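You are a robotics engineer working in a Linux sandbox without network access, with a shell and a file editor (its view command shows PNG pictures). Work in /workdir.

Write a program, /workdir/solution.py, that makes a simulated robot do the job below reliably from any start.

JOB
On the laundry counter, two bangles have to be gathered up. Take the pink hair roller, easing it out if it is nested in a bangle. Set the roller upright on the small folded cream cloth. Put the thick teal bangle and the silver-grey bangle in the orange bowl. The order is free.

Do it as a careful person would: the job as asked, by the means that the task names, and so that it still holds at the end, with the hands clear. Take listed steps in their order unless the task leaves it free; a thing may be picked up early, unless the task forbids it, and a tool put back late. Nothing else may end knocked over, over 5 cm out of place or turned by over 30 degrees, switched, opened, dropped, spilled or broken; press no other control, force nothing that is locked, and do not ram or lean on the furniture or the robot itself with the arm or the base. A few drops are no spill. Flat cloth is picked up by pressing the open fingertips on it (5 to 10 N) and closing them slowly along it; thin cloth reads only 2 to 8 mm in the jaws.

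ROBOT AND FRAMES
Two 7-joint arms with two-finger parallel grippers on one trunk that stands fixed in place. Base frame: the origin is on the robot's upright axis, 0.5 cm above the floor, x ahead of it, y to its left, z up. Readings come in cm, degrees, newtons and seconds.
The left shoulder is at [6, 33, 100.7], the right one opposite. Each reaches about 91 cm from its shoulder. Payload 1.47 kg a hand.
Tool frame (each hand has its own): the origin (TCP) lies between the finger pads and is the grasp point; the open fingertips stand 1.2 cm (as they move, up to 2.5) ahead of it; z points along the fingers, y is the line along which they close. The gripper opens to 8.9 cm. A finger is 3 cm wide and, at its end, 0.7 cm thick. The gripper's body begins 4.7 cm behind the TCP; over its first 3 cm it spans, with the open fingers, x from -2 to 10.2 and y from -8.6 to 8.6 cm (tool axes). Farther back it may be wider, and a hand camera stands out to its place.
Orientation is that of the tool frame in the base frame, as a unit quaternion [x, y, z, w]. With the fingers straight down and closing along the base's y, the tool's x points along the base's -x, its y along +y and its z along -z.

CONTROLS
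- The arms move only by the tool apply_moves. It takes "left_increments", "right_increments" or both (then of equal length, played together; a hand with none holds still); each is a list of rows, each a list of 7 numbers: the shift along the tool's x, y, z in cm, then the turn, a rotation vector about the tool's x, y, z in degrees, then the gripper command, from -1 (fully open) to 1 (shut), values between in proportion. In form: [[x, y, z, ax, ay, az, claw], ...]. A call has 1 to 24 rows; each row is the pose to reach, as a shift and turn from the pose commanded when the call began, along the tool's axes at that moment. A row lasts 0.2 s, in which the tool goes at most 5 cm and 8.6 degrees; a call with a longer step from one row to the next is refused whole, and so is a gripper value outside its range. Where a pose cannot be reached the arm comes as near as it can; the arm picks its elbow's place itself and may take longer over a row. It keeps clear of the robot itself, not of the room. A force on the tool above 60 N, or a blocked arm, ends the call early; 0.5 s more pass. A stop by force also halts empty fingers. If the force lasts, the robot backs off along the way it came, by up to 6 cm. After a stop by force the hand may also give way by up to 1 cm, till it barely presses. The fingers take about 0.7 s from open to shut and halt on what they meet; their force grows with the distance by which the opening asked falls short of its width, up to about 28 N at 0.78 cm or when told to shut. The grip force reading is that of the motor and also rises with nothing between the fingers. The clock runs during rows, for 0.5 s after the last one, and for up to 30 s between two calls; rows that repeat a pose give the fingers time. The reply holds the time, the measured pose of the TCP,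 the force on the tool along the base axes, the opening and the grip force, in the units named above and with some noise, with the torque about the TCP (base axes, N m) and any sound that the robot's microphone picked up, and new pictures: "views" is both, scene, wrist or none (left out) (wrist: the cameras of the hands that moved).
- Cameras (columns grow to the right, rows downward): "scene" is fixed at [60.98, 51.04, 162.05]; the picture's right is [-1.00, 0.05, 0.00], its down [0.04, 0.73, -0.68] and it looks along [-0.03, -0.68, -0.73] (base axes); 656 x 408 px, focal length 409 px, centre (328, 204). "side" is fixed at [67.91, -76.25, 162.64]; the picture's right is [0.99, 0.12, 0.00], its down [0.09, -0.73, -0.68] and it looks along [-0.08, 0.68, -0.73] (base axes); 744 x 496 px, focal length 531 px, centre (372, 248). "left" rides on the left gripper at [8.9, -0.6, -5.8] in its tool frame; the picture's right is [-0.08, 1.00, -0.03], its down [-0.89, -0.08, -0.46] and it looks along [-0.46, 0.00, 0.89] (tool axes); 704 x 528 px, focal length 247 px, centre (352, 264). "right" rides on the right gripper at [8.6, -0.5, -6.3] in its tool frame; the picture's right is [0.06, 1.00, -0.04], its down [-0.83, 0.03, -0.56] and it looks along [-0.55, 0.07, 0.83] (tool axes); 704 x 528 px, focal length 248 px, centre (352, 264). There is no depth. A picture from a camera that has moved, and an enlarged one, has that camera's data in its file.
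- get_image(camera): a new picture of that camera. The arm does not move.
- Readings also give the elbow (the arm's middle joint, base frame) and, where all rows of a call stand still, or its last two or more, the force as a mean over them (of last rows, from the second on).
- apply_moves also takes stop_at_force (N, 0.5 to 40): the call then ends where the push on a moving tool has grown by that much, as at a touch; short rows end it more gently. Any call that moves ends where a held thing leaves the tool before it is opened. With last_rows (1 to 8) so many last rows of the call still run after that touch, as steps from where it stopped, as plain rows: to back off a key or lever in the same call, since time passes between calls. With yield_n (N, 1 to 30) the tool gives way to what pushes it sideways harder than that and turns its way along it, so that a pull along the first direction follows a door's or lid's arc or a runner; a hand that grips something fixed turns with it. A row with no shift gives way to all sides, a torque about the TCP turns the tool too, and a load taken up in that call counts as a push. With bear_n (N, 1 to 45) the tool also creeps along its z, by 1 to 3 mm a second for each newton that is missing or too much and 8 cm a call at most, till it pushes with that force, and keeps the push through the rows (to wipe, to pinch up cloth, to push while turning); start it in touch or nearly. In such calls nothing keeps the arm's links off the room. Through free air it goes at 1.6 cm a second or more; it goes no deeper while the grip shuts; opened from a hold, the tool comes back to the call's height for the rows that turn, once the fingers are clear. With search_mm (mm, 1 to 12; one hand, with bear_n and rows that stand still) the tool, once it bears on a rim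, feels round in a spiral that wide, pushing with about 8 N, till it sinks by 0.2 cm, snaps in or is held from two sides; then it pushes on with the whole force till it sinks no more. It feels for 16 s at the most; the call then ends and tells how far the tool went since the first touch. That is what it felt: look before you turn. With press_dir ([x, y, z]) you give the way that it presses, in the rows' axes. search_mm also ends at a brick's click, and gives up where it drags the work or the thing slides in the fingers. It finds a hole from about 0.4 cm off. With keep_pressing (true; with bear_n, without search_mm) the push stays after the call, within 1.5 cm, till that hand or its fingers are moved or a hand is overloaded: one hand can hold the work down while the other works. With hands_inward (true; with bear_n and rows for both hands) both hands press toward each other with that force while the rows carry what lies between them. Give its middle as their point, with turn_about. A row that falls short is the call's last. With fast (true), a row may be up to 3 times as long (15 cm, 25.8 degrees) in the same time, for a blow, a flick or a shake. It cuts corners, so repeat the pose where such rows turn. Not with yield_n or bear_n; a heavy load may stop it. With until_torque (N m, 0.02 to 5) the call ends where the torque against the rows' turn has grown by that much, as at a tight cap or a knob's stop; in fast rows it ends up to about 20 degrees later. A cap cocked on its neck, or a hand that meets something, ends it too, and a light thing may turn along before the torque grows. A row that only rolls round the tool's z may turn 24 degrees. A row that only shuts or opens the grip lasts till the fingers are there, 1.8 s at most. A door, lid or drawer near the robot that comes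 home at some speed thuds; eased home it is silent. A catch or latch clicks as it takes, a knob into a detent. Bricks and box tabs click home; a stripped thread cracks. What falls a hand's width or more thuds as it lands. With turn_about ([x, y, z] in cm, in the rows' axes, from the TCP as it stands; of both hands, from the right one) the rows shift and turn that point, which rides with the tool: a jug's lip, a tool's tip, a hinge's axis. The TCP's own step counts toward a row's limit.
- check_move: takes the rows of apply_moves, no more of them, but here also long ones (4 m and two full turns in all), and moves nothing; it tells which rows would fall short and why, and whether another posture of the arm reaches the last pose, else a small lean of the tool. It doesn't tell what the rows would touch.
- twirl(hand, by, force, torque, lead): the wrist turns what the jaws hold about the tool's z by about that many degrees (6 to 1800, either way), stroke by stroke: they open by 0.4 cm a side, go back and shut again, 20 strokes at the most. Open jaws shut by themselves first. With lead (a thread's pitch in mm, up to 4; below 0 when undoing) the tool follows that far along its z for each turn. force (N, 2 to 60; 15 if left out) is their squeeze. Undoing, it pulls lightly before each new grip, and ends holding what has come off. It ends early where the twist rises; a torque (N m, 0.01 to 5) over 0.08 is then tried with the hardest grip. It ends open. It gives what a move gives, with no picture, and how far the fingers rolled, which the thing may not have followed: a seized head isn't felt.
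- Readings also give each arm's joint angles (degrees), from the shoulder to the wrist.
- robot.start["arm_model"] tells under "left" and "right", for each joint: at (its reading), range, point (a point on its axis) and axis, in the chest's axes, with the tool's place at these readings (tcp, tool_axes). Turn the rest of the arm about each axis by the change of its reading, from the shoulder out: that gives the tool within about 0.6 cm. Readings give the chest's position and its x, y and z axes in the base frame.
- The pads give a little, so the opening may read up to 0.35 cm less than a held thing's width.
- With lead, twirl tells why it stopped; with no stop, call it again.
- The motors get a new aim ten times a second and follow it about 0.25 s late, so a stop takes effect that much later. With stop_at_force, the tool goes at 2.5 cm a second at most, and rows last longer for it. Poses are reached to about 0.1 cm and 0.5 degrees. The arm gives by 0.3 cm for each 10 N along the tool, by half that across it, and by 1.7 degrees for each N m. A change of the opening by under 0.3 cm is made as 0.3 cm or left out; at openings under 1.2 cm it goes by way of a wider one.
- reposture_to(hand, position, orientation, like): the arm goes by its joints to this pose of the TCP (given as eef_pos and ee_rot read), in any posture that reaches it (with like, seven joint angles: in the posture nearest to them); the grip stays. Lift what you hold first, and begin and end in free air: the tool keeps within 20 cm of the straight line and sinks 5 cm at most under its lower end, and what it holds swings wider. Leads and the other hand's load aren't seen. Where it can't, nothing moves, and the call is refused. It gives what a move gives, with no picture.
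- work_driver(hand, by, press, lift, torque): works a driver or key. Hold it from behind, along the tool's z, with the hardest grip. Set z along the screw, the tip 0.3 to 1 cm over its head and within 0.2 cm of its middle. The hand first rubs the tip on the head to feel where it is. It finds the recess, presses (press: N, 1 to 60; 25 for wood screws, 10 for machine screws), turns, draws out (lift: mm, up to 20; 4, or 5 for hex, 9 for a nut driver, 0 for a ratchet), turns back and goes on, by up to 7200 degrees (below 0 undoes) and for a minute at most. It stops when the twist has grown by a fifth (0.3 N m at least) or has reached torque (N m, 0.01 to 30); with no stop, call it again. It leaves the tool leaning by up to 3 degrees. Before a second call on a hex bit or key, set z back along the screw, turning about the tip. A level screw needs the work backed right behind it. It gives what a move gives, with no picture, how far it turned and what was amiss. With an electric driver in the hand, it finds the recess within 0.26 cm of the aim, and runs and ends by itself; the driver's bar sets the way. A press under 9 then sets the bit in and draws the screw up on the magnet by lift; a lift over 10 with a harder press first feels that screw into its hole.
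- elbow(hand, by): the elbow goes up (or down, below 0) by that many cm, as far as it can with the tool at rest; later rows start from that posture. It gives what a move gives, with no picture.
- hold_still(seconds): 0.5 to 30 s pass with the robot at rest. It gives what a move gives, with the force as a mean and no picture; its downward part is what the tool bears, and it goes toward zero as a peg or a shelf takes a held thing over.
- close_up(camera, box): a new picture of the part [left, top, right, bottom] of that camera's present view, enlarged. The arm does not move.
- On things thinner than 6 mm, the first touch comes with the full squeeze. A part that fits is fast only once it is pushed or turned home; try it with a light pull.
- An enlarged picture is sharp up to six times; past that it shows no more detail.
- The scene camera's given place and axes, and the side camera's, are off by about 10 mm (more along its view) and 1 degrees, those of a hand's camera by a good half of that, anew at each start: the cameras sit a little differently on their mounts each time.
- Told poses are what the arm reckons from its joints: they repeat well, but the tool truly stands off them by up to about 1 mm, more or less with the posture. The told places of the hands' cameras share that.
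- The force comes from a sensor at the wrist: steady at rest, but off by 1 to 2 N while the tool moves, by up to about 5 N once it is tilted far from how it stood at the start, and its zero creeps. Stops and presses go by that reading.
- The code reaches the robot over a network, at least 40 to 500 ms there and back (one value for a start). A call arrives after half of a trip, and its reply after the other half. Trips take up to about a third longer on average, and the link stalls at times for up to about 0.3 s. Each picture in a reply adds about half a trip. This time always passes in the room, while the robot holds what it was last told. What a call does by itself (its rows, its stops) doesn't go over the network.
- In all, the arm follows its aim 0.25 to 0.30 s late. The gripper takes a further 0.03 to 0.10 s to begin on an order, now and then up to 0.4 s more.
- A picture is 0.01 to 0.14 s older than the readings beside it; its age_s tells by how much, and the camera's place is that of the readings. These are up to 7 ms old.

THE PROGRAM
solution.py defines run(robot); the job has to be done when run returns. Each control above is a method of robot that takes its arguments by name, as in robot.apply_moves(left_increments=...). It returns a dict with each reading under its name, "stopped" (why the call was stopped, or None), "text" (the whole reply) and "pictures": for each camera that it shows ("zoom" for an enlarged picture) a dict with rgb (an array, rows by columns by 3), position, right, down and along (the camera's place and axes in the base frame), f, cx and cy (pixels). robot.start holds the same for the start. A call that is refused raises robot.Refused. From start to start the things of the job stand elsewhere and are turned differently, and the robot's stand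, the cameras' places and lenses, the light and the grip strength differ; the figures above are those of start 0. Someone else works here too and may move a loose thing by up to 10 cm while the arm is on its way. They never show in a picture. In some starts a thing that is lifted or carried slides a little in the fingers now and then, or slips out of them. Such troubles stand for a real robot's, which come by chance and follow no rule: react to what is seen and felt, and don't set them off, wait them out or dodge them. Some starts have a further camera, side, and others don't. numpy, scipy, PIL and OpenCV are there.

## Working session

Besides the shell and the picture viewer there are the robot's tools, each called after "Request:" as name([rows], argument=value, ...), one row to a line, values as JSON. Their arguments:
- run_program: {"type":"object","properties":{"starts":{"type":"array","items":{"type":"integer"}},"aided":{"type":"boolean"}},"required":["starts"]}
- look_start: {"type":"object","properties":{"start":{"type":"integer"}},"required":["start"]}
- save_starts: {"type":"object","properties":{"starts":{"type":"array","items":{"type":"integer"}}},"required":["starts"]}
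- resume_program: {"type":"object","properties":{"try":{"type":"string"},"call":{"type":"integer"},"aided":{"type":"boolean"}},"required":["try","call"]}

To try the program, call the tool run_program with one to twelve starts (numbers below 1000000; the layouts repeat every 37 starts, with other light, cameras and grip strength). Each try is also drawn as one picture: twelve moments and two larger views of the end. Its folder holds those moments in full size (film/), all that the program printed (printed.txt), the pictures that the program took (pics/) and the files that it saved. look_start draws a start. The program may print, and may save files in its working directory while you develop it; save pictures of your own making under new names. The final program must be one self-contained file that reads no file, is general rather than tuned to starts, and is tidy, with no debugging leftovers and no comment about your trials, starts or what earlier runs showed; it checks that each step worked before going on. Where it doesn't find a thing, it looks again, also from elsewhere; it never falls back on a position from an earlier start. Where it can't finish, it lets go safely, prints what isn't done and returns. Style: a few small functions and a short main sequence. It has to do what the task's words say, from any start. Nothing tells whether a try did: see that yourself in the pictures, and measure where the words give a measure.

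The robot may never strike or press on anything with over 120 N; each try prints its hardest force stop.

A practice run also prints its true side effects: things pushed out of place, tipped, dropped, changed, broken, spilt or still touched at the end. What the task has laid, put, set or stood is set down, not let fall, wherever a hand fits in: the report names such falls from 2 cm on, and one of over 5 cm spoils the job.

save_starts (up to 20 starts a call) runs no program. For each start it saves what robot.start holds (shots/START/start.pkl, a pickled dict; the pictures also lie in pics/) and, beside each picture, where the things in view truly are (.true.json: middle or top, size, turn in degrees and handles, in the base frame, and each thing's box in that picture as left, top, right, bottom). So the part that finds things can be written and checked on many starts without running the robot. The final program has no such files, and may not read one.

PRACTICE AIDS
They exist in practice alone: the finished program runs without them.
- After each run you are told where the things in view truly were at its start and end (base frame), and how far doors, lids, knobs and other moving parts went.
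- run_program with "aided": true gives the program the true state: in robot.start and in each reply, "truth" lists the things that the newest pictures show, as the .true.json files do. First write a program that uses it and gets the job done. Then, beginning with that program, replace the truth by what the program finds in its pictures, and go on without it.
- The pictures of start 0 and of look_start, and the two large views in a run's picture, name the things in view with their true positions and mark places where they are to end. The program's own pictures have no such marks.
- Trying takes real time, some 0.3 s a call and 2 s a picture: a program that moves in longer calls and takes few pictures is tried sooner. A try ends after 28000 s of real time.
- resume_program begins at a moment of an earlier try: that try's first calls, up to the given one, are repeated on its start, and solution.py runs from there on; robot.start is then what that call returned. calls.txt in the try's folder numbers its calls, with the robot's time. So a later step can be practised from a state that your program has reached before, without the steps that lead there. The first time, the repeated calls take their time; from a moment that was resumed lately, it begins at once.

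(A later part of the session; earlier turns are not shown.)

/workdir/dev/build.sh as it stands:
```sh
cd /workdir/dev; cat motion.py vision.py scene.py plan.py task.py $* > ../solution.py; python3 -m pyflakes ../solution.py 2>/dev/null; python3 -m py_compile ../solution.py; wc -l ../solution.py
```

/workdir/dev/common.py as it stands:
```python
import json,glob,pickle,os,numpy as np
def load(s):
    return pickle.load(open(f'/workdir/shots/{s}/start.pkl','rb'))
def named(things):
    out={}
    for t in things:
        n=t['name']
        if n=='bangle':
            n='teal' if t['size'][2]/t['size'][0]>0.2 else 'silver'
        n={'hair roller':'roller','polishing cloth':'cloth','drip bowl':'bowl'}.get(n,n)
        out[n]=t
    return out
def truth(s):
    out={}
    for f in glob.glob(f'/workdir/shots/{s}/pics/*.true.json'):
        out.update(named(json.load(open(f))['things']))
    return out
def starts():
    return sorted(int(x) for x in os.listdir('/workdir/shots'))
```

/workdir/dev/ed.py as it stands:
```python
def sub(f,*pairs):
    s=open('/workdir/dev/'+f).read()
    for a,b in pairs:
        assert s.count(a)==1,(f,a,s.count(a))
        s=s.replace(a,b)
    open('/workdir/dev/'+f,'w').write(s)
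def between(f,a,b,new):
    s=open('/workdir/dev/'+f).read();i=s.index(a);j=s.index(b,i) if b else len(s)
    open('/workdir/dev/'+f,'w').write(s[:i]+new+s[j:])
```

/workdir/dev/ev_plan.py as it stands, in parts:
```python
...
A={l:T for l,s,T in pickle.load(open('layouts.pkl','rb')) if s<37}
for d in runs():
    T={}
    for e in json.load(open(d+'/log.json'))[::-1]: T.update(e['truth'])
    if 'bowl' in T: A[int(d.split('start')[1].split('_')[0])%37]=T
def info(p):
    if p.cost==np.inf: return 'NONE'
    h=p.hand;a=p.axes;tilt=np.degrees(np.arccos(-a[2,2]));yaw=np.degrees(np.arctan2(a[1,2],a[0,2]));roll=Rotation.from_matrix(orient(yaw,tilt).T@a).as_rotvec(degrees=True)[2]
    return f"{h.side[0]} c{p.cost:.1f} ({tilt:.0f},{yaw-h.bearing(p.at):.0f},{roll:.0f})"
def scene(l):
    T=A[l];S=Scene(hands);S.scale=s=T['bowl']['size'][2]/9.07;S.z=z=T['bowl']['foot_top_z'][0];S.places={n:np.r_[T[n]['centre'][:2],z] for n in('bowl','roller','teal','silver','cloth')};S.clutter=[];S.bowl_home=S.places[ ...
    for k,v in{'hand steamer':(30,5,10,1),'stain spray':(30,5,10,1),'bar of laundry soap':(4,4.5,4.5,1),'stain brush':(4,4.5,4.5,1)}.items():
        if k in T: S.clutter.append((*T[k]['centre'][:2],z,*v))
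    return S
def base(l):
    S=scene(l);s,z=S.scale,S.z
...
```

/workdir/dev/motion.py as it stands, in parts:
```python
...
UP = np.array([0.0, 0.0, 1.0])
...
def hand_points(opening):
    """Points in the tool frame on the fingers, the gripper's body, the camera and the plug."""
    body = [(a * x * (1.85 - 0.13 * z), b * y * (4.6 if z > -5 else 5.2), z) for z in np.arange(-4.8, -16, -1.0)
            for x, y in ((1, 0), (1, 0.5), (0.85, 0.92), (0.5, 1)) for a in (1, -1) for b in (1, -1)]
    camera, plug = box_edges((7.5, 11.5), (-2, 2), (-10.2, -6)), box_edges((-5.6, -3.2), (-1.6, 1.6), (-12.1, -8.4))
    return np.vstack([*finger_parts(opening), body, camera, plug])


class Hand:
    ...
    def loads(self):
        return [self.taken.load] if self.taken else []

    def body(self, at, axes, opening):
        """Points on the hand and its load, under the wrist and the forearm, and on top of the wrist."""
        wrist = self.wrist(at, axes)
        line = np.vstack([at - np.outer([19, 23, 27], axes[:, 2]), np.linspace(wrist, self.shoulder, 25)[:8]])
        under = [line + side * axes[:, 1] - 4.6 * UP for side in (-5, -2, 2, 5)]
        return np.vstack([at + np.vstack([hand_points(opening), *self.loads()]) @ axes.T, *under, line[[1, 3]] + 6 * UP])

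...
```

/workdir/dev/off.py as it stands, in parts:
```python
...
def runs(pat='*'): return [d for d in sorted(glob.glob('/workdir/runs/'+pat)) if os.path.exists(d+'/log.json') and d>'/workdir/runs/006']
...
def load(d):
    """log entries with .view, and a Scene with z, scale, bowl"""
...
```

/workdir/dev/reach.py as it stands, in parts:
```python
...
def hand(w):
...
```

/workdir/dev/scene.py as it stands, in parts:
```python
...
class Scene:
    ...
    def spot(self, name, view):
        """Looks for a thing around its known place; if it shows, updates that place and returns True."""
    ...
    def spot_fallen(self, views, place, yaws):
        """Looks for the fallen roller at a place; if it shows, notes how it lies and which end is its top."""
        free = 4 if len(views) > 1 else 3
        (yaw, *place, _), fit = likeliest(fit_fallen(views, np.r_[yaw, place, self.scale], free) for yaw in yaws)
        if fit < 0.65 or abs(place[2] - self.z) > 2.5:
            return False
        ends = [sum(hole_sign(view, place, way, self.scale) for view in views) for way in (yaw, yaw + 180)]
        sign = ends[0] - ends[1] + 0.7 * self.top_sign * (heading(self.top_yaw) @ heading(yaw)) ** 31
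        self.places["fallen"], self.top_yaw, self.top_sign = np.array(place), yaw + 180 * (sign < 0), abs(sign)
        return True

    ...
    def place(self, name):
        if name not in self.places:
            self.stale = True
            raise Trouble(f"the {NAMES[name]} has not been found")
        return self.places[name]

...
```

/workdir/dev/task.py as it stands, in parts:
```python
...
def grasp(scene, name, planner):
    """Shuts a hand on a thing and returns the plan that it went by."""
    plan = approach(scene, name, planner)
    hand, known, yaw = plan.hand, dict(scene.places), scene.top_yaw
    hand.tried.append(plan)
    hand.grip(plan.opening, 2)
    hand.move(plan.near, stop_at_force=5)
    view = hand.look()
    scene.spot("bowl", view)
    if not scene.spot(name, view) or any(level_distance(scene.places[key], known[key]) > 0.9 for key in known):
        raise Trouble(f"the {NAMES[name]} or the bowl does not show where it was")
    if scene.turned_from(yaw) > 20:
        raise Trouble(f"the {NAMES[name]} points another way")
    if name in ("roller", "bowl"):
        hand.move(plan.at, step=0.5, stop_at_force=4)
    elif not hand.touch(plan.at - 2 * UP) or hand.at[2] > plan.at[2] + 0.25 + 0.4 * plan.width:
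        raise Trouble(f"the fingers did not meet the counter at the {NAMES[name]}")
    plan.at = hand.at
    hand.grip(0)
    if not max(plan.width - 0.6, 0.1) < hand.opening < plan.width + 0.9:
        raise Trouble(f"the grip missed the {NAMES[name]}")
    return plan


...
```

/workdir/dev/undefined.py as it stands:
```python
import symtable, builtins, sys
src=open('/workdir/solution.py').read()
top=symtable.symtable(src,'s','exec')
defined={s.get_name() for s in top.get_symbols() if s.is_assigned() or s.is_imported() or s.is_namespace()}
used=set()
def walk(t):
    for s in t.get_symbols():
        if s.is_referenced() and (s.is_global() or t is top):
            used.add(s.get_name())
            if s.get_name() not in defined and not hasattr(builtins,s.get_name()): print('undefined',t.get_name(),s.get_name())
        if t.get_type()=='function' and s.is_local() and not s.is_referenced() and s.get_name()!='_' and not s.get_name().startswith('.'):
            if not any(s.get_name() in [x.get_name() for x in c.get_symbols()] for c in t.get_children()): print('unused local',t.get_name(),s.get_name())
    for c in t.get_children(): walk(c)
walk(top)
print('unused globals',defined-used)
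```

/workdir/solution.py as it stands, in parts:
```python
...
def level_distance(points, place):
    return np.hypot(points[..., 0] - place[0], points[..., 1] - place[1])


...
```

```bash
cd /workdir/dev; python3 - <<'E'
from ed import *
sub('motion.py',
('''        return np.vstack([at + np.vstack([hand_points(opening), *self.loads()]) @ axes.T, *under, line[[1, 3]] + 6 * UP])''',
'''        over = line[[1, 3]] + 6 * UP
        return np.vstack([at + np.vstack([hand_points(opening), *self.loads()]) @ axes.T, *under, over])'''))
sub('ev_plan.py',("    return S\ndef base","    S.clutter.append(SH[l][:2]+(z+48*s+50,)+SH[l][3:])\n    return S\ndef base"),("def info(p):","SH=pickle.load(open('shelves.pkl','rb'))\ndef info(p):"),
("for d in runs():\n","for d in runs('0[01]*'):\n"))
E
sh build.sh dbg.py knock.py; python3 ev_plan.py base 3 18 24 28 35 6 16; timeout 480 python3 ev_plan.py fallen
```

```text
1260 ../solution.py
3 roller l c0.1 (30,-0,-0) | teal l c1.2 (40,34,-0) lay l c1.1 (29,1,-24) 0.9/-0.1 | silver l c0.9 (40,3,-0) lay l c0.9 (26,1,-12) 0.7/-0.1 16s
18 roller l c0.2 (25,-0,-0) | teal l c1.0 (40,2,-0) lay l c1.0 (29,1,-24) 0.9/-0.0 | silver l c1.0 (40,3,-0) lay l c1.0 (29,0,-24) 0.9/0.0 18s
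24 roller l c0.2 (25,-30,-0) | teal l c1.3 (40,58,-0) lay l c1.0 (29,1,-24) 0.9/0.0 | silver l c1.0 (40,3,-0) lay l c1.0 (23,0,-12) 0.8/-0.1 14s
28 roller l c0.1 (30,-0,-0) | teal l c2.0 (40,29,-0) lay l c1.9 (41,0,-48) 1.3/-0.4 | silver l c1.9 (40,3,-0) lay l c1.9 (41,-0,-48) 1.3/-0.3 10s
35 roller r c0.2 (30,-0,-0) | teal r c1.4 (40,3,-0) lay r c1.4 (32,-0,-36) 1.0/-0.2 | silver r c1.0 (40,3,-0) lay r c1.0 (32,1,-24) 0.8/-0.1 12s
6 roller l c0.1 (30,-0,-0) | teal r c4.6 (40,2,-0) lay r c4.6 (47,1,-12) 3.2/2.7 | silver r c4.6 (40,3,-0) lay r c4.6 (47,1,-12) 3.2/2.7 10s
16 roller l c1.2 (50,-35,-0) | teal l c1.2 (40,-14,-0) lay l c0.9 (29,-1,24) 0.8/-0.0 | silver l c1.1 (40,-4,-0) lay l c0.9 (29,1,-24) 0.6/-0.2 16s
0 | d70 b33 l1.7 L115 s-45 | d64 b40 l0.5 L75 | d68 b25 l1.3 L130 s-45 | d65 b42 l0.6 L75 | d63 b45 r2.0 L70
1 | d76 b32 l7.5 L115 s90 | d74 b23 r4.4 L130 s90 | d74 b30 r3.0 L130 s45 | d71 b29 l2.7 L130 s-90 | d71 b23 l3.4 L130 s135
2 | d65 b16 r1.9 L115 s45 | d77 b29 NONE | d62 b18 r0.8 L80 | d68 b23 l1.4 L75 | d77 b39 NONE
3 | d34 b23 l1.9 L100 s90 | d32 b24 l0.4 L75 | d32 b32 l2.1 L100 s-45 | d30 b28 l0.5 L75 | d30 b27 l0.7 L75
4 | d61 b53 l0.5 L75 | d62 b45 l0.5 L75 | d62 b50 l1.6 L100 s90 | d66 b43 l1.7 L115 s-45 | d60 b58 l1.8 L100 s-135
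5 | d58 b24 l0.8 L75 | d57 b18 l0.1 L75 | d58 b17 r0.6 L75 | d64 b15 l1.3 L100 s90 | d59 b17 l0.1 L75
6 | d67 b31 r0.8 L75 | d64 b34 r0.8 L75 | d67 b30 r0.9 L75 | d67 b21 r0.7 L75 | d67 b23 l1.3 L130 s-45
7 | d70 b35 l0.9 L75 | d70 b33 l2.0 L80 | d69 b44 l0.9 L75 | d63 b35 r1.4 L130 s45 | d70 b43 l2.4 L115 s90
8 | d65 b37 l0.5 L75 | d60 b53 l1.8 L100 s135 | d66 b28 r0.6 L75 | d66 b27 l1.3 L115 s-45 | d65 b30 l0.7 L75
9 | d58 b35 l0.3 L75 | d63 b29 l0.5 L80 | d60 b30 l0.2 L75 | d66 b25 l0.6 L75 | d58 b33 l0.4 L75
10 | d63 b26 l0.4 L75 | d64 b20 l1.0 L100 s45 | d68 b15 r0.7 L75 | d66 b18 l1.3 L100 s45 | d66 b17 l1.3 L100 s-45
11 | d60 b31 l0.3 L75 | d65 b32 l0.6 L75 | d48 b49 l1.6 L100 s90 | d55 b42 l0.3 L75 | d55 b39 r1.3 L130 s45
12 | d72 b21 l0.9 L75 | d73 b18 l2.4 L75 | d84 b18 NONE | d69 b22 r1.6 L130 s90 | d72 b22 l1.1 L80
13 | d76 b17 l1.2 L75 | d65 b18 l1.1 L130 s-45 | d71 b27 l1.7 L80 | d69 b14 l3.4 L130 s-45 | d74 b15 r1.8 L130 s45
14 | d70 b32 l2.5 L130 s-45 | d69 b28 l1.1 L75 | d67 b25 l1.1 L80 | d64 b32 r1.4 L130 s45 | d66 b24 r0.9 L75
15 | d61 b30 l0.2 L75 | d68 b21 r0.7 L75 | d67 b15 r0.8 L75 | d72 b18 l1.9 L130 s-45 | d66 b17 l1.2 L115 s-45
16 | d77 b18 l6.4 L115 s-45 | d75 b18 l3.4 L115 s135 | d83 b17 NONE | d84 b14 NONE | d73 b19 l1.0 L75
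17 | d80 b35 NONE | d69 b32 r2.1 L130 s45 | d79 b34 NONE | d73 b25 r2.5 L130 s45 | d79 b32 NONE
18 | d53 b32 l0.3 L75 | d33 b41 l1.9 L100 s-90 | d49 b31 l2.1 L100 s45 | d40 b34 l0.3 L75 | d39 b37 l1.9 L100 s90
19 | d68 b24 l2.1 L130 s-90 | d63 b18 r1.6 L100 s90 | d67 b16 l1.8 L130 s-45 | d65 b18 r1.7 L115 s45 | d66 b19 r1.9 L115 s90
20 | d62 b42 l1.7 L100 s-90 | d64 b40 l1.4 L100 s-45 | d70 b38 l1.0 L75 | d61 b40 l0.5 L75 | d74 b39 l4.8 L130 s45
21 | d55 b23 l0.2 L75 | d54 b24 l0.3 L75 | d52 b32 l0.8 L75 | d52 b31 l0.7 L75 | d71 b9 r6.0 L60
22 | d72 b30 l1.3 L65 | d77 b25 l6.1 L115 s135 | d65 b33 l0.6 L80 | d73 b31 l2.5 L80 | d72 b30 l2.2 L130 s-45
23 | d57 b34 l0.2 L75 | d55 b35 l0.5 L75 | d53 b36 l1.8 L100 s-45 | d52 b35 r0.7 L75 | d52 b34 l0.4 L75
24 | d34 b38 l1.9 L100 s135 | d39 b34 l0.2 L75 | d37 b37 l0.8 L75 | d43 b37 l1.8 L100 s-90 | d33 b38 l0.2 L75
25 | d60 b27 r0.8 L75 | d58 b25 r0.6 L75 | d59 b26 r0.2 L75 | d67 b30 l1.5 L130 s-90 | d69 b38 r1.6 L130 s90
26 | d76 b32 l2.5 L75 | d81 b29 NONE | d75 b32 l3.5 L115 s-45 | d85 b34 NONE | d73 b35 l3.4 L130 s90
27 | d59 b21 l1.9 L100 s-45 | d65 b19 l0.6 L75 | d49 b29 l0.4 L75 | d58 b25 l1.8 L100 s-45 | d59 b20 l1.7 L100 s-90
28 | d54 b28 l0.1 L75 | d41 b42 l0.0 L75 | d48 b35 l0.6 L75 | d55 b29 l0.7 L75 | d40 b42 l0.0 L75
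29 | d47 b35 r0.5 L75 | d50 b32 l1.1 L130 s-45 | d49 b32 r1.7 L100 s-135 | d54 b33 r0.2 L75 | d59 b30 r0.3 L75
30 | d72 b37 r1.9 L130 s45 | d68 b48 l0.8 L80 | d70 b41 l0.9 L75 | d69 b47 l0.9 L80 | d68 b43 l1.5 L115 s-45
31 | d59 b23 l1.2 L100 s-45 | d58 b23 r0.2 L75 | d59 b24 r0.4 L80 | d57 b24 r0.2 L75 | d56 b23 r0.5 L75
32 | d59 b45 r1.7 L130 s-90 | d74 b38 l1.1 L75 | d69 b42 l1.8 L130 s45 | d63 b44 r1.4 L130 s45 | d66 b41 l0.7 L75
33 | d64 b35 l0.8 L75 | d62 b37 r1.2 L130 s45 | d61 b35 l0.4 L75 | d64 b31 l0.6 L75 | d61 b42 r1.8 L60
34 | d73 b13 r9.0 L130 s45 | d72 b16 r3.9 L130 s135 | d74 b15 r5.1 L130 s-135 | d71 b26 l2.6 L130 s-45 | d66 b32 r1.7 L130 s90
35 | d75 b38 r5.1 L130 s-45 | d72 b44 l2.4 L130 s-45 | d77 b27 NONE | d79 b28 NONE | d68 b45 r2.1 L130 s45
36 | d62 b22 r0.8 L75 | d57 b28 l0.0 L75 | d59 b24 r0.8 L75 | d58 b29 l1.2 L70 | d59 b25 l0.3 L75
```

Request:
resume_program(try="031_start3822", call=104, aided=true)

```text
start 3822: the program ran to its end; ended at 293 s after 31 calls; force stops 0; side effects: none; picture: runs/033_start3822/film.png
truly, at the start (base frame, cm): hair roller middle [68.1, 11.5, 94.0], turned 84.0 degrees; polishing cloth middle [55.7, 28.2, 91.5], turned 109.0 degrees; bangle middle [68.0, 11.2, 91.6], turned 93.0 degrees; drip bowl middle [78.4, -12.9, 95.6], turned 168.0 degrees; bangle middle [59.8, -26.1, 91.4], turned 151.0 degrees
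truly, at the end (base frame, cm): hair roller middle [56.6, 28.7, 95.2], turned 112.0 degrees; polishing cloth middle [56.4, 28.8, 91.5], turned 109.0 degrees; bangle middle [68.0, 11.2, 91.6], turned 93.0 degrees; drip bowl middle [78.4, -12.9, 95.6], turned 168.0 degrees; bangle middle [59.8, -26.1, 91.4], turned 151.0 degrees
truly, parts that move: tumble dryer water tank slides from 0 (shut) to 206 (open) mm: 0 at the start, 0 to 0 on the way, 0 at the end; tumble dryer program dial turns from 0 (shut) to 315 (open) degrees: -0 at the start, -0 to -0 on the way, -0 at the end; tumble dryer start button slides from 0 (shut) to 2 (open) mm: -0 at the start, -0 to -0 on the way, -0 at the end; washing machine soap drawer slides from 0 (shut) to 206 (open) mm: 0 at the start, 0 to 0 on the way, 0 at the end; tumble dryer power button slides from 0 (shut) to 2 (open) mm: -0 at the start, -0 to -0 on the way, -0 at the end; laundry chest duster drawer slides from 0 (shut) to 406 (open) mm: 0 at the start, 0 to 0 on the way, 0 at the end
The hair roller is upright on the cloth.
```

Request:
run_program(starts=[3829,3835,3839,3866,3831], aided=true)

```text
start 3829: the program ran to its end; ended at 267 s after 102 calls; force stops 0; side effects: none; picture: runs/034_start3829/film.png
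truly, at the start (base frame, cm): hair roller middle [61.3, 70.2, 88.6], turned 39.0 degrees; polishing cloth middle [33.5, 55.2, 86.3], turned -86.0 degrees; bangle middle [61.3, 70.2, 86.4], turned 39.0 degrees; drip bowl middle [73.1, 47.2, 90.1], turned 148.0 degrees; bangle middle [59.4, 14.3, 86.2], turned -160.0 degrees
truly, at the end (base frame, cm): hair roller middle [33.3, 55.0, 89.8], turned 108.0 degrees; polishing cloth middle [33.5, 55.2, 86.3], turned -86.0 degrees; bangle middle [61.3, 70.2, 86.4], turned 39.0 degrees; drip bowl middle [73.1, 47.2, 90.1], turned 148.0 degrees; bangle middle [59.4, 14.3, 86.2], turned -160.0 degrees; flannel middle [17.2, 84.7, 86.0], its own corners [[18.2, 103.0, 86.0], [-0.5, 86.3, 86.0], [16.1, 67.2, 86.0], [34.8, 83.9, 86.0]], 100% lying open
truly, parts that move: hand steamer steam switch slides from 0 (shut) to 13 (open) mm: 0 at the start, 0 to 0 on the way, 0 at the end; tumble dryer water tank slides from 0 (shut) to 193 (open) mm: 0 at the start, 0 to 0 on the way, 0 at the end; tumble dryer program dial turns from 0 (shut) to 315 (open) degrees: -0 at the start, -0 to -0 on the way, -0 at the end
Trouble: test knock towards 322 at [49.83 62.23 85.48] (0)
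Trouble: the hair roller has not been found
The hair roller is upright on the cloth.

start 3835: the program ran to its end; ended at 228 s after 102 calls; force stops 0; side effects: none; picture: runs/034_start3835/film.png
truly, at the start (base frame, cm): hair roller middle [32.3, 50.5, 93.5], turned -22.0 degrees; polishing cloth middle [30.8, 69.2, 91.1], turned 143.0 degrees; bangle middle [31.9, 50.3, 91.2], turned -26.0 degrees; drip bowl middle [67.3, 64.9, 95.1], turned 142.0 degrees; bangle middle [72.0, 39.4, 91.0], turned -67.0 degrees
truly, at the end (base frame, cm): hair roller middle [30.7, 68.9, 94.8], turned 105.0 degrees; polishing cloth middle [30.6, 69.0, 91.1], turned 142.0 degrees; bangle middle [31.9, 50.3, 91.2], turned -26.0 degrees; drip bowl middle [67.3, 64.9, 95.1], turned 142.0 degrees; bangle middle [72.0, 39.4, 91.0], turned -67.0 degrees; flannel middle [13.2, 86.5, 90.7], its own corners [[12.0, 106.1, 90.7], [-5.9, 86.1, 90.7], [14.1, 67.7, 90.7], [32.0, 87.8, 90.7]], 100% lying open
truly, parts that move: hand steamer steam switch slides from 0 (shut) to 14 (open) mm: 0 at the start, 0 to 0 on the way, 0 at the end; tumble dryer program dial turns from 0 (shut) to 315 (open) degrees: -0 at the start, -0 to -0 on the way, -0 at the end; tumble dryer power button slides from 0 (shut) to 2 (open) mm: -0 at the start, -0 to -0 on the way, -0 at the end; tumble dryer water tank slides from 0 (shut) to 206 (open) mm: 0 at the start, 0 to 0 on the way, 0 at the end; laundry chest duster drawer slides from 0 (shut) to 406 (open) mm: 0 at the start, 0 to 0 on the way, 0 at the end
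Trouble: test knock towards 125 at [34.25 65.31 91.51] (1)
Trouble: the hair roller has not been found
The hair roller is upright on the cloth.

start 3839: the program ran to its end; ended at 372 s after 155 calls; force stops 0; side effects: none; picture: runs/034_start3839/film.png
truly, at the start (base frame, cm): hair roller middle [42.8, 32.3, 99.1], turned 148.0 degrees; polishing cloth middle [57.9, 59.9, 96.5], turned 132.0 degrees; bangle middle [42.5, 32.3, 96.6], turned 138.0 degrees; drip bowl middle [84.7, 54.3, 100.7], turned 124.0 degrees; bangle middle [71.6, 29.3, 96.4], turned -120.0 degrees
truly, at the end (base frame, cm): hair roller middle [57.4, 59.6, 100.4], turned 108.0 degrees; polishing cloth middle [57.9, 59.9, 96.5], turned 132.0 degrees; bangle middle [42.2, 31.5, 96.6], turned 134.0 degrees; drip bowl middle [84.7, 54.3, 100.7], turned 124.0 degrees; bangle middle [71.6, 29.3, 96.4], turned -120.0 degrees; flannel middle [8.7, 90.8, 96.1], its own corners [[7.4, 111.3, 96.1], [-11.2, 90.3, 96.1], [9.7, 71.2, 96.1], [28.4, 92.2, 96.1]], 100% lying open; tumble dryer water tank middle [25.9, 61.0, 83.8], slid to 0.0 (shut 0.0, open 21.6)
truly, parts that move: tumble dryer water tank slides from 0 (shut) to 216 (open) mm: 0 at the start, 0 to 0 on the way, 0 at the end; tumble dryer program dial turns from 0 (shut) to 315 (open) degrees: -0 at the start, -0 to -0 on the way, -0 at the end; tumble dryer power button slides from 0 (shut) to 2 (open) mm: -0 at the start, -0 to -0 on the way, -0 at the end; tumble dryer start button slides from 0 (shut) to 2 (open) mm: -0 at the start, -0 to -0 on the way, -0 at the end; washing machine soap drawer slides from 0 (shut) to 216 (open) mm: 0 at the start, 0 to 0 on the way, 0 at the end
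Trouble: test knock towards 186 at [50.22 41.13 95.77] (1)
Trouble: the hair roller has not been found
Trouble: the fallen hair roller had to be turned first
The hair roller is upright on the cloth.

start 3866: the program ran to its end; ended at 386 s after 150 calls; force stops 0; side effects: none; picture: runs/034_start3866/film.png
truly, at the start (base frame, cm): hair roller middle [61.3, 70.2, 88.6], turned 39.0 degrees; polishing cloth middle [33.5, 55.2, 86.3], turned -86.0 degrees; bangle middle [61.3, 70.2, 86.4], turned 39.0 degrees; drip bowl middle [73.1, 47.2, 90.1], turned 148.0 degrees; bangle middle [59.4, 14.3, 86.2], turned -160.0 degrees
truly, at the end (base frame, cm): hair roller middle [32.6, 56.9, 89.8], turned 127.0 degrees; polishing cloth middle [33.0, 55.2, 86.3], turned -81.0 degrees; bangle middle [61.3, 70.2, 86.4], turned 39.0 degrees; drip bowl middle [73.1, 47.2, 90.1], turned 148.0 degrees; bangle middle [59.4, 14.3, 86.2], turned -160.0 degrees; flannel middle [17.2, 84.7, 86.0], its own corners [[18.2, 103.0, 86.0], [-0.5, 86.3, 86.0], [16.1, 67.2, 86.0], [34.8, 83.9, 86.0]], 100% lying open
truly, parts that move: hand steamer steam switch slides from 0 (shut) to 13 (open) mm: 0 at the start, 0 to 0 on the way, 0 at the end; tumble dryer water tank slides from 0 (shut) to 193 (open) mm: 0 at the start, 0 to 0 on the way, 0 at the end; tumble dryer program dial turns from 0 (shut) to 315 (open) degrees: -0 at the start, -0 to -0 on the way, -0 at the end
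Trouble: test knock towards 171 at [43.32 58.08 85.63] (5)
Trouble: the hair roller has not been found
Trouble: the fallen hair roller had to be turned first
The hair roller is upright on the cloth.

start 3831: the program ran to its end; ended at 387 s after 162 calls; force stops 0; side effects: none; picture: runs/034_start3831/film.png
truly, at the start (base frame, cm): hair roller middle [54.3, 25.0, 95.8], turned -16.0 degrees; polishing cloth middle [84.8, 27.7, 93.3], turned -89.0 degrees; bangle middle [54.6, 25.3, 93.4], turned -4.0 degrees; drip bowl middle [79.7, -12.2, 97.4], turned 127.0 degrees; bangle middle [54.3, 9.3, 93.2], turned 80.0 degrees
truly, at the end (base frame, cm): hair roller middle [84.9, 27.4, 97.1], turned -10.0 degrees; polishing cloth middle [85.2, 27.7, 93.3], turned -89.0 degrees; bangle middle [54.6, 25.3, 93.4], turned -4.0 degrees; drip bowl middle [79.7, -12.2, 97.4], turned 127.0 degrees; bangle middle [54.3, 9.3, 93.2], turned 80.0 degrees
truly, parts that move: tumble dryer water tank slides from 0 (shut) to 211 (open) mm: 0 at the start, 0 to 0 on the way, 0 at the end; tumble dryer program dial turns from 0 (shut) to 315 (open) degrees: -0 at the start, -0 to -0 on the way, -0 at the end
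Trouble: test knock towards 140 at [72.76 26.15 92.77] (2)
Trouble: the hair roller has not been found
Trouble: the fallen hair roller had to be turned first
Trouble: the fallen hair roller or the bowl does not show where it was
Trouble: the fallen hair roller or the bowl does not show where it was
The hair roller is upright on the cloth.
```

```bash
cd /workdir/runs; head -9 033_start3822/trace.txt | cut -c1-130; sed -n '/turned first/,$p' 034_start3831/trace.txt | grep -E "fallen|TROUBLE|plan |search bowl 1|moved" | cut -c1-150 | head -40; grep -c "fell short" 034*/trace.txt; grep -h "fit fallen" 034*/trace.txt | awk -F']' '{split($2,a," "); printf "%s ", a[1]}'; echo; cd ../dev; python3 ev_shelf.py | tail -7
```

```text
    l t 225.2  [ 23.22  62.51 121.81] w 4.84 F [-0.2, -0.2, 0.2] q [-168   -3  104   72 -175  -94  176]  
    r t 225.2  [ 21.51 -65.62 122.65] w 8.88 F [0.0, 0.1, 0.3] q [-47 -24 -12  99  -6  95   6]  
    r t 227.2 survey [ 21.16 -65.65 122.75] w 8.88 F [0.0, -0.1, 0.4] q [-61 -24  -2  99  -1  95   1]  
    l t 235.5 survey [ 21.22  65.61 122.72] w 4.84 F [-0.3, -0.2, 0.4] q [-61 -24  -2  99  -2  94   1]  
    l t 236.9 survey/travel [ 19.8   67.26 124.57] w 8.83 F [-0.2, 0.0, 0.5] q [-64 -38  -2 115  -2  73   2]  
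    l t 239.4 survey/travel [ 33.46  57.87 124.74] w 8.83 F [-0.4, -0.1, 0.6] q [-52 -38   6 114   6  73  -5]  
    l t 241.6 survey/travel [ 52.61  44.49 125.74] w 8.83 F [-0.8, -0.5, 0.7] q [-32 -34  14 126  18  31 -23]  
    l t 245.2 survey/travel [ 51.78  36.99 120.77] w 8.83 F [-0.5, 0.0, -0.1] q [-18 -21  10 107   6  68 -59]  
    l t 247.7 survey/travel [ 56.76  22.23 126.6 ] w 8.83 F [-1.2, -0.2, 0.1] q [-18 -29  24 123  30  26 -22]  
  TROUBLE the fallen hair roller had to be turned first
  search bowl 12 survey [ 79.58 -12.23  92.72   1.05] score 0.98 err [-0.12 -0.03] [92.7, 102.2]
  search fallen 12 survey [73.28 25.76 92.72] score 1.09 err [-0.12 -0.14]
     fit fallen [95.19 73.72 26.13 92.12] 0.82 err [ 0.32  0.23 -0.5 ]
     fit fallen [95.76 73.39 25.74 92.81] 0.87 err [-0.01 -0.16  0.19]
     fit fallen [95.29 73.36 25.71 92.85] 0.87 err [-0.04 -0.19  0.23]
  fallen 12 survey yaw 95 true 95.0 tilt 90 sign 190 [53, -112]
     fit fallen [94.01 73.4  25.5  92.85] 0.81 err [ 0.   -0.4   0.23]
  fallen 1 take/approach yaw 94 true 95.0 tilt 90 sign 732 [600, 0]
  plan fallen left cost 0.8 tilt 16 turn -62 roll -161 [73.05 27.92 95.94] lean 75 
  search bowl 1 take [ 79.59 -13.28  92.72] score 1 err [-0.11 -1.08]
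     fit fallen [94.53 73.44 25.41 92.85] 0.73 err [ 0.04 -0.49  0.23]
  fallen 1 take yaw 95 true 95.0 tilt 90 sign 3370 [2858, 0]
  TROUBLE the fallen hair roller or the bowl does not show where it was
     fit fallen [94.56 73.45 25.27 92.85] 0.78 err [ 0.05 -0.63  0.23]
  fallen 1 take/approach yaw 95 true 95.0 tilt 90 sign 3330 [971, 0]
  plan fallen left cost 1.7 tilt 30 turn -90 roll 170 [73.34 28.43 96.09] lean 60 
     fit fallen [93.09 73.4  25.67 92.85] 0.64 err [ 0.   -0.23  0.23]
  TROUBLE the fallen hair roller or the bowl does not show where it was
     fit fallen [94.14 73.34 25.51 92.85] 0.80 err [-0.06 -0.39  0.23]
  fallen 1 take/approach yaw 94 true 95.0 tilt 90 sign 2927 [598, 0]
  plan fallen left cost 2.9 tilt 16 turn -63 roll -161 [73.03 27.94 95.94] lean 75 
  search bowl 1 take [ 79.64 -13.37  92.72] score 1 err [-0.06 -1.17]
     fit fallen [93.6  73.48 25.28 92.85] 0.74 err [ 0.08 -0.62  0.23]
  fallen 1 take yaw 94 true 95.0 tilt 90 sign 4886 [2840, 0]
      moved roller [73.4 25.9 97.3] -> [ 84.9  27.4 100. ] tilt 2 in tool [-1.6  0.1  1.8] -> [-1.9  0.   1.9]
  plan cloth left cost 0.0 tilt 75 turn -0 roll -0 [83.57 27.59 99.58] lean 75 
034_start3829/trace.txt:0
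034_start3831/trace.txt:1
034_start3835/trace.txt:0
034_start3839/trace.txt:1
034_start3866/trace.txt:0
0.56 0.57 0.55 0.90 0.90 0.90 0.87 0.85 0.83 0.83 0.83 0.88 0.88 0.82 0.87 0.87 0.81 0.73 0.78 0.64 0.80 0.74 0.88 0.87 0.87 0.87 0.86 0.91 0.91 0.90 0.89 0.87 0.88 0.88 0.88 0.88 0.85 0.86 0.86 0.86 0.83 0.89 0.81 0.89 0.89 0.89 0.85 0.81 
034_start3829
    L
    18
    8.0 110.4 set_down [[-35.1, -10.9], [-2.3, -7.6], [4.4, -10.3]] 
034_start3835 L 24 16.6 94.6 set_down [[-52.0, -10.7], [-17.8, -10.7], [-10.7, -12.8]] 
034_start3839 L 28 18.4 98.8 set_down [[-48.0, -20.1], [-17.3, -12.9], [-11.1, -14.7]] 
034_start3866 L 18 10.9 212.9 take/approach/travel [[-46.6, -3.1], [-12.9, -7.5], [-5.8, -9.2]] 
```

```bash
cd /workdir/dev; python3 - <<'E'
from ed import *
sub('scene.py',
('''        free = 4 if len(views) > 1 else 3
''','''        free, needed = (4, 0.65) if len(views) > 1 else (3, 0.58)
'''),('if fit < 0.65 or abs(place[2]','if fit < needed or abs(place[2]'))
sub('task.py',
('''    if not scene.spot(name, view) or any(level_distance(scene.places[key], known[key]) > 0.9 for key in known):
''','''    if not scene.spot(name, view) or any(level_distance(scene.places[key], old) > 0.8 + level_distance(old, hand.at) / 30
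                                         for key, old in known.items()):
'''))
E
sh build.sh; awk 'length>120' ../solution.py
```

```text
1146 ../solution.py
    if not scene.spot(name, view) or any(level_distance(scene.places[key], old) > 0.8 + level_distance(old, hand.at) / 30
```

```bash
cd /workdir/dev; python3 - <<'E'
from ed import *
sub('task.py',
('''    if not scene.spot(name, view) or any(level_distance(scene.places[key], old) > 0.8 + level_distance(old, hand.at) / 30
                                         for key, old in known.items()):
''','''    slack = {key: 0.8 + level_distance(known[key], hand.at) / 30 for key in known}
    if not scene.spot(name, view) or any(level_distance(scene.places[key], known[key]) > slack[key] for key in known):
'''))
E
sed -n '/^def grasp/,/^def let_go/p' task.py; sh build.sh; awk 'length>120' ../solution.py; python3 undefined.py | grep -v "unused local"; grep -n "open(\|truth\|dev-only" ../solution.py; mkdir -p bak4; cp motion.py vision.py scene.py plan.py task.py ../solution.py bak4/
```

```text
def grasp(scene, name, planner):
    """Shuts a hand on a thing and returns the plan that it went by."""
    plan = approach(scene, name, planner)
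    hand, known, yaw = plan.hand, dict(scene.places), scene.top_yaw
    hand.tried.append(plan)
    hand.grip(plan.opening, 2)
    hand.move(plan.near, stop_at_force=5)
    view = hand.look()
    scene.spot("bowl", view)
    slack = {key: 0.8 + level_distance(known[key], hand.at) / 30 for key in known}
    if not scene.spot(name, view) or any(level_distance(scene.places[key], known[key]) > slack[key] for key in known):
        raise Trouble(f"the {NAMES[name]} or the bowl does not show where it was")
    if scene.turned_from(yaw) > 20:
        raise Trouble(f"the {NAMES[name]} points another way")
    if name in ("roller", "bowl"):
        hand.move(plan.at, step=0.5, stop_at_force=4)
    elif not hand.touch(plan.at - 2 * UP) or hand.at[2] > plan.at[2] + 0.25 + 0.4 * plan.width:
        raise Trouble(f"the fingers did not meet the counter at the {NAMES[name]}")
    plan.at = hand.at
    hand.grip(0)
    if not max(plan.width - 0.6, 0.1) < hand.opening < plan.width + 0.9:
        raise Trouble(f"the grip missed the {NAMES[name]}")
    return plan


def let_go(hand, plan):
1146 ../solution.py
unused globals {'run'}
```

Request:
run_program(starts=[7412,7413,7414,7415,7416,7417,7418,7419,7420,7421,7422,7423])

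```text
start 7412: the program ran to its end; ended at 236 s after 88 calls; force stops 0; side effects: none; picture: runs/035_start7412/film.png
truly, at the start (base frame, cm): hair roller middle [64.8, 1.1, 85.1], turned -23.0 degrees; polishing cloth middle [83.9, 10.9, 82.8], turned -80.0 degrees; bangle middle [64.8, 1.1, 82.9], turned -23.0 degrees; drip bowl middle [86.0, -8.3, 86.6], turned 69.0 degrees; bangle middle [62.1, -22.7, 82.8], turned -75.0 degrees
truly, at the end (base frame, cm): hair roller middle [83.9, 10.8, 86.2], turned -8.0 degrees; polishing cloth middle [83.9, 10.9, 82.8], turned -80.0 degrees; bangle middle [86.8, -7.4, 83.3], turned 2.0 degrees; drip bowl middle [86.0, -8.3, 86.6], turned 69.0 degrees; bangle middle [86.2, -8.7, 84.4], turned -49.0 degrees
The hair roller is upright on the cloth.
The teal bangle is in the bowl.
The silver bangle is in the bowl.

start 7413: the program ran to its end; ended at 244 s after 84 calls; force stops 0; side effects: none; picture: runs/035_start7413/film.png
truly, at the start (base frame, cm): hair roller middle [68.9, -14.8, 87.3], turned -168.0 degrees; polishing cloth middle [76.3, 14.1, 85.0], turned -146.0 degrees; bangle middle [68.9, -14.8, 85.1], turned -168.0 degrees; drip bowl middle [84.9, -8.3, 88.8], turned -6.0 degrees; bangle middle [62.5, -34.5, 84.9], turned 101.0 degrees
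truly, at the end (base frame, cm): hair roller middle [76.1, 14.0, 88.5], turned -148.0 degrees; polishing cloth middle [76.3, 14.1, 85.0], turned -146.0 degrees; bangle middle [85.1, -7.2, 85.5], turned -145.0 degrees; drip bowl middle [84.9, -8.4, 88.8], turned -6.0 degrees; bangle middle [83.4, -10.1, 86.1], turned 142.0 degrees
truly, parts that move: stain spray trigger turns from 0 (shut) to 20 (open) degrees: -0 at the start, -0 to -0 on the way, -0 at the end
The hair roller is upright on the cloth.
The teal bangle is in the bowl.
The silver bangle is in the bowl.

start 7414: the program ran to its end; ended at 230 s after 85 calls; force stops 0; side effects: none; picture: runs/035_start7414/film.png
truly, at the start (base frame, cm): hair roller middle [53.9, -2.8, 95.5], turned -40.0 degrees; polishing cloth middle [75.3, 11.8, 93.0], turned -25.0 degrees; bangle middle [53.7, -2.3, 93.1], turned -53.0 degrees; drip bowl middle [57.0, -20.8, 97.2], turned 174.0 degrees; bangle middle [50.6, -39.1, 92.9], turned 11.0 degrees
truly, at the end (base frame, cm): hair roller middle [75.2, 11.8, 96.8], turned -21.0 degrees; polishing cloth middle [75.3, 11.8, 93.0], turned -25.0 degrees; bangle middle [59.0, -20.7, 93.6], turned -47.0 degrees; drip bowl middle [57.1, -20.8, 97.2], turned 174.0 degrees; bangle middle [57.4, -18.7, 94.5], turned 43.0 degrees; stain brush middle [50.4, -63.4, 94.2], turned -138.0 degrees
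truly, parts that move: tumble dryer water tank slides from 0 (shut) to 210 (open) mm: 0 at the start, 0 to 0 on the way, 0 at the end; hand steamer steam switch slides from 0 (shut) to 15 (open) mm: 0 at the start, 0 to 0 on the way, 0 at the end; laundry chest duster drawer slides from 0 (shut) to 414 (open) mm: 69.7 at the start, 69.7 to 69.7 on the way, 69.7 at the end
The hair roller is upright on the cloth.
The teal bangle is in the bowl.
The silver bangle is in the bowl.

start 7415: the program ran to its end; ended at 256 s after 83 calls; force stops 0; side effects: none; picture: runs/035_start7415/film.png
truly, at the start (base frame, cm): hair roller middle [72.7, -29.0, 85.1], turned -84.0 degrees; polishing cloth middle [62.1, 20.0, 82.8], turned 85.0 degrees; bangle middle [72.7, -29.0, 82.9], turned -84.0 degrees; drip bowl middle [82.5, -11.8, 86.5], turned 136.0 degrees; bangle middle [59.6, -17.2, 82.7], turned 169.0 degrees
truly, at the end (base frame, cm): hair roller middle [62.0, 20.0, 86.2], turned -45.0 degrees; polishing cloth middle [62.1, 20.0, 82.8], turned 85.0 degrees; bangle middle [82.7, -10.7, 83.3], turned -50.0 degrees; drip bowl middle [82.5, -11.8, 86.5], turned 136.0 degrees; bangle middle [82.1, -11.2, 84.4], turned -164.0 degrees
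truly, parts that move: stain spray trigger turns from 0 (shut) to 20 (open) degrees: -0 at the start, -0 to -0 on the way, -0 at the end
The hair roller is upright on the cloth.
The teal bangle is in the bowl.
The silver bangle is in the bowl.

start 7416: the program ran to its end; ended at 229 s after 84 calls; force stops 0; side effects: none; picture: runs/035_start7416/film.png
truly, at the start (base frame, cm): hair roller middle [89.1, 15.1, 83.5], turned -151.0 degrees; polishing cloth middle [75.3, 26.1, 81.3], turned 96.0 degrees; bangle middle [89.1, 15.1, 81.4], turned -151.0 degrees; drip bowl middle [82.4, 5.0, 84.9], turned 107.0 degrees; bangle middle [71.4, -21.2, 81.2], turned 171.0 degrees
truly, at the end (base frame, cm): hair roller middle [75.2, 25.9, 84.6], turned -109.0 degrees; polishing cloth middle [75.3, 26.1, 81.3], turned 96.0 degrees; bangle middle [82.7, 4.1, 81.8], turned -161.0 degrees; drip bowl middle [82.4, 5.0, 84.9], turned 107.0 degrees; bangle middle [80.1, 5.1, 82.5], turned 161.0 degrees
truly, parts that move: laundry chest duster drawer slides from 0 (shut) to 365 (open) mm: 64.6 at the start, 64.6 to 64.6 on the way, 64.6 at the end; stain spray trigger turns from 0 (shut) to 20 (open) degrees: -0 at the start, -0 to -0 on the way, -0 at the end
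The hair roller is upright on the cloth.
The teal bangle is in the bowl.
The silver bangle is in the bowl.

start 7417: the program ran to its end; ended at 260 s after 86 calls; force stops 0; side effects: none; picture: runs/035_start7417/film.png
truly, at the start (base frame, cm): hair roller middle [63.9, 1.9, 96.7], turned -34.0 degrees; polishing cloth middle [87.7, 16.3, 94.2], turned -95.0 degrees; bangle middle [63.6, 2.1, 94.3], turned -42.0 degrees; drip bowl middle [83.1, -21.3, 98.4], turned -114.0 degrees; bangle middle [57.4, -11.5, 94.1], turned 24.0 degrees
truly, at the end (base frame, cm): hair roller middle [87.5, 16.4, 98.0], turned -18.0 degrees; polishing cloth middle [87.7, 16.3, 94.2], turned -95.0 degrees; bangle middle [84.2, -19.8, 94.7], turned -44.0 degrees; drip bowl middle [83.1, -21.3, 98.4], turned -114.0 degrees; bangle middle [84.8, -22.4, 95.6], turned -15.0 degrees
truly, parts that move: tumble dryer water tank slides from 0 (shut) to 213 (open) mm: 0 at the start, 0 to 0 on the way, 0 at the end; tumble dryer program dial turns from 0 (shut) to 315 (open) degrees: -0 at the start, -0 to -0 on the way, -0 at the end; tumble dryer power button slides from 0 (shut) to 2 (open) mm: -0 at the start, -0 to -0 on the way, -0 at the end; hand steamer steam switch slides from 0 (shut) to 15 (open) mm: 0 at the start, 0 to 0 on the way, 0 at the end
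The hair roller is upright on the cloth.
The teal bangle is in the bowl.
The silver bangle is in the bowl.

start 7418: the program ran to its end; ended at 224 s after 84 calls; force stops 0; side effects: none; picture: runs/035_start7418/film.png
truly, at the start (base frame, cm): hair roller middle [61.3, 70.2, 88.6], turned 39.0 degrees; polishing cloth middle [33.5, 55.2, 86.3], turned -86.0 degrees; bangle middle [61.3, 70.2, 86.4], turned 39.0 degrees; drip bowl middle [73.1, 47.2, 90.1], turned 148.0 degrees; bangle middle [59.4, 14.3, 86.2], turned -160.0 degrees; stain powder tub middle [74.5, 60.9, 139.9], turned -42.0 degrees; thick bleach bottle middle [59.8, 76.9, 146.5], turned -56.0 degrees
truly, at the end (base frame, cm): hair roller middle [33.6, 55.1, 89.8], turned 74.0 degrees; polishing cloth middle [33.5, 55.2, 86.3], turned -86.0 degrees; bangle middle [73.5, 48.2, 86.8], turned 32.0 degrees; drip bowl middle [73.1, 47.2, 90.1], turned 148.0 degrees; bangle middle [73.5, 49.3, 87.9], turned -134.0 degrees; flannel middle [17.2, 84.7, 86.0], its own corners [[18.2, 103.0, 86.0], [-0.5, 86.3, 86.0], [16.1, 67.2, 86.0], [34.8, 83.9, 86.0]], 100% lying open
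truly, parts that move: hand steamer steam switch slides from 0 (shut) to 13 (open) mm: 0 at the start, 0 to 0 on the way, 0 at the end; tumble dryer water tank slides from 0 (shut) to 193 (open) mm: 0 at the start, 0 to 0 on the way, 0 at the end; tumble dryer program dial turns from 0 (shut) to 315 (open) degrees: -0 at the start, -0 to -0 on the way, -0 at the end; stain spray trigger turns from 0 (shut) to 20 (open) degrees: -0 at the start, -0 to -0 on the way, -0 at the end; washing machine soap drawer slides from 0 (shut) to 193 (open) mm: 0 at the start, 0 to 0 on the way, 0 at the end
The hair roller is upright on the cloth.
The teal bangle is in the bowl.
The silver bangle is in the bowl.

start 7419: the program ran to its end; ended at 207 s after 82 calls; force stops 0; side effects: none; picture: runs/035_start7419/film.png
truly, at the start (base frame, cm): hair roller middle [53.0, -22.9, 94.3], turned -158.0 degrees; polishing cloth middle [85.9, -0.6, 91.8], turned 96.0 degrees; bangle middle [52.6, -22.7, 91.9], turned -173.0 degrees; drip bowl middle [82.4, -26.7, 95.9], turned -48.0 degrees; bangle middle [57.0, -34.4, 91.7], turned -78.0 degrees
truly, at the end (base frame, cm): hair roller middle [85.7, -0.6, 95.6], turned -149.0 degrees; polishing cloth middle [85.9, -0.6, 91.8], turned 96.0 degrees; bangle middle [83.5, -25.7, 92.3], turned -151.0 degrees; drip bowl middle [82.5, -26.6, 95.9], turned -48.0 degrees; bangle middle [83.9, -25.3, 93.6], turned -71.0 degrees
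truly, parts that move: tumble dryer program dial turns from 0 (shut) to 315 (open) degrees: -0 at the start, -0 to -0 on the way, -0 at the end
The hair roller is upright on the cloth.
The teal bangle is in the bowl.
The silver bangle is in the bowl.

start 7420: the program ran to its end; ended at 249 s after 88 calls; force stops 0; side effects: none; picture: runs/035_start7420/film.png
truly, at the start (base frame, cm): hair roller middle [54.2, 24.9, 95.8], turned -16.0 degrees; polishing cloth middle [84.8, 27.7, 93.3], turned -89.0 degrees; bangle middle [54.6, 25.3, 93.4], turned -4.0 degrees; drip bowl middle [79.7, -12.2, 97.4], turned 127.0 degrees; bangle middle [54.3, 9.3, 93.2], turned 80.0 degrees; tumble dryer program dial middle [53.1, 5.3, 81.8], turned to -0.0 degrees (shut 0.0, open 315.0); tumble dryer power button middle [55.3, -10.9, 80.1], slid to -0.0 (shut 0.0, open 0.2)
truly, at the end (base frame, cm): hair roller middle [84.6, 27.6, 97.1], turned -11.0 degrees; polishing cloth middle [84.9, 27.7, 93.3], turned -89.0 degrees; bangle middle [81.0, -12.8, 93.8], turned -60.0 degrees; drip bowl middle [79.7, -12.2, 97.4], turned 127.0 degrees; bangle middle [80.5, -10.1, 94.7], turned 56.0 degrees
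truly, parts that move: tumble dryer program dial turns from 0 (shut) to 315 (open) degrees: -0 at the start, -0 to -0 on the way, -0 at the end; tumble dryer power button slides from 0 (shut) to 2 (open) mm: -0 at the start, -0 to -0 on the way, -0 at the end; tumble dryer water tank slides from 0 (shut) to 211 (open) mm: 0 at the start, 0 to 0 on the way, 0 at the end; washing machine soap drawer slides from 0 (shut) to 211 (open) mm: 0 at the start, 0 to 0 on the way, 0 at the end; hand steamer steam switch slides from 0 (shut) to 15 (open) mm: 0 at the start, 0 to 0 on the way, 0 at the end
The hair roller is upright on the cloth.
The teal bangle is in the bowl.
The silver bangle is in the bowl.

start 7421: the program ran to its end; ended at 238 s after 86 calls; force stops 0; side effects: none; picture: runs/035_start7421/film.png
truly, at the start (base frame, cm): hair roller middle [73.4, -14.0, 84.0], turned -172.0 degrees; polishing cloth middle [56.5, 28.9, 81.8], turned -112.0 degrees; bangle middle [73.4, -14.0, 81.9], turned -172.0 degrees; drip bowl middle [76.9, 4.2, 85.4], turned 155.0 degrees; bangle middle [57.4, 3.1, 81.7], turned 106.0 degrees; laundry capsule middle [64.7, -63.0, 82.1], turned 173.0 degrees; laundry capsule middle [69.4, -67.8, 82.1], turned -119.0 degrees; laundry capsule middle [67.1, -75.3, 82.1], turned 175.0 degrees; sponge middle [73.6, -53.7, 82.7]; laundry capsule middle [75.7, -73.5, 82.1], turned -165.0 degrees; stain brush middle [70.5, -40.7, 82.8], turned -27.0 degrees; washing machine program dial middle [59.6, -50.2, 71.6], turned to -0.0 degrees (shut 0.0, open 315.0)
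truly, at the end (base frame, cm): hair roller middle [56.4, 28.8, 85.1], turned -138.0 degrees; polishing cloth middle [56.5, 28.9, 81.8], turned -112.0 degrees; bangle middle [77.4, 3.0, 82.2], turned 170.0 degrees; drip bowl middle [76.9, 4.2, 85.4], turned 155.0 degrees; bangle middle [76.7, 5.2, 83.0], turned 139.0 degrees
truly, parts that move: washing machine program dial turns from 0 (shut) to 315 (open) degrees: -0 at the start, -0 to -0 on the way, -0 at the end; hand steamer steam switch slides from 0 (shut) to 13 (open) mm: 0 at the start, 0 to 0 on the way, 0 at the end; stain spray trigger turns from 0 (shut) to 20 (open) degrees: -0 at the start, -0 to -0 on the way, -0 at the end; tumble dryer door turns from 0 (shut) to 130 (open) degrees: 0 at the start, 0 to 0 on the way, 0 at the end
The hair roller is upright on the cloth.
The teal bangle is in the bowl.
The silver bangle is in the bowl.

start 7422: the program ran to its end; ended at 300 s after 98 calls; force stops 0; side effects: none; picture: runs/035_start7422/film.png
truly, at the start (base frame, cm): hair roller middle [67.2, 19.8, 86.6], turned -105.0 degrees; polishing cloth middle [87.0, 21.8, 84.3], turned -1.0 degrees; bangle middle [67.2, 19.8, 84.4], turned -105.0 degrees; drip bowl middle [90.1, -6.3, 88.1], turned 170.0 degrees; bangle middle [68.2, -34.3, 84.2], turned -40.0 degrees
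truly, at the end (base frame, cm): hair roller middle [86.9, 21.8, 87.8], turned -101.0 degrees; polishing cloth middle [87.0, 21.8, 84.3], turned -2.0 degrees; bangle middle [86.9, -4.4, 84.8], turned -129.0 degrees; drip bowl middle [86.5, -5.9, 88.1], turned 174.0 degrees; bangle middle [87.9, -7.1, 85.5], turned 3.0 degrees
truly, parts that move: hand steamer steam switch slides from 0 (shut) to 13 (open) mm: 0 at the start, 0 to 0 on the way, 0 at the end; stain spray trigger turns from 0 (shut) to 20 (open) degrees: -0 at the start, -0 to -0 on the way, -0 at the end
The hair roller is upright on the cloth.
The teal bangle is in the bowl.
The silver bangle is in the bowl.

start 7423: the program ran to its end; ended at 298 s after 96 calls; force stops 0; side effects: none; picture: runs/035_start7423/film.png
truly, at the start (base frame, cm): hair roller middle [50.7, 1.9, 88.1], turned -99.0 degrees; polishing cloth middle [63.7, 32.4, 85.7], turned 139.0 degrees; bangle middle [50.7, 1.9, 85.8], turned -99.0 degrees; drip bowl middle [87.5, 4.1, 89.5], turned 33.0 degrees; bangle middle [65.6, -12.9, 85.6], turned -69.0 degrees
truly, at the end (base frame, cm): hair roller middle [63.6, 32.3, 89.2], turned -65.0 degrees; polishing cloth middle [63.7, 32.4, 85.8], turned 139.0 degrees; bangle middle [84.9, 7.9, 86.2], turned -66.0 degrees; drip bowl middle [85.0, 6.9, 89.5], turned 36.0 degrees; bangle middle [85.0, 4.6, 86.9], turned -46.0 degrees
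truly, parts that move: stain spray trigger turns from 0 (shut) to 20 (open) degrees: -0 at the start, -0 to -0 on the way, -0 at the end; laundry chest duster drawer slides from 0 (shut) to 381 (open) mm: 68.6 at the start, 68.6 to 68.6 on the way, 68.6 at the end; hand steamer steam switch slides from 0 (shut) to 14 (open) mm: 0 at the start, 0 to 0 on the way, 0 at the end
The hair roller is upright on the cloth.
The teal bangle is in the bowl.
The silver bangle is in the bowl.
```

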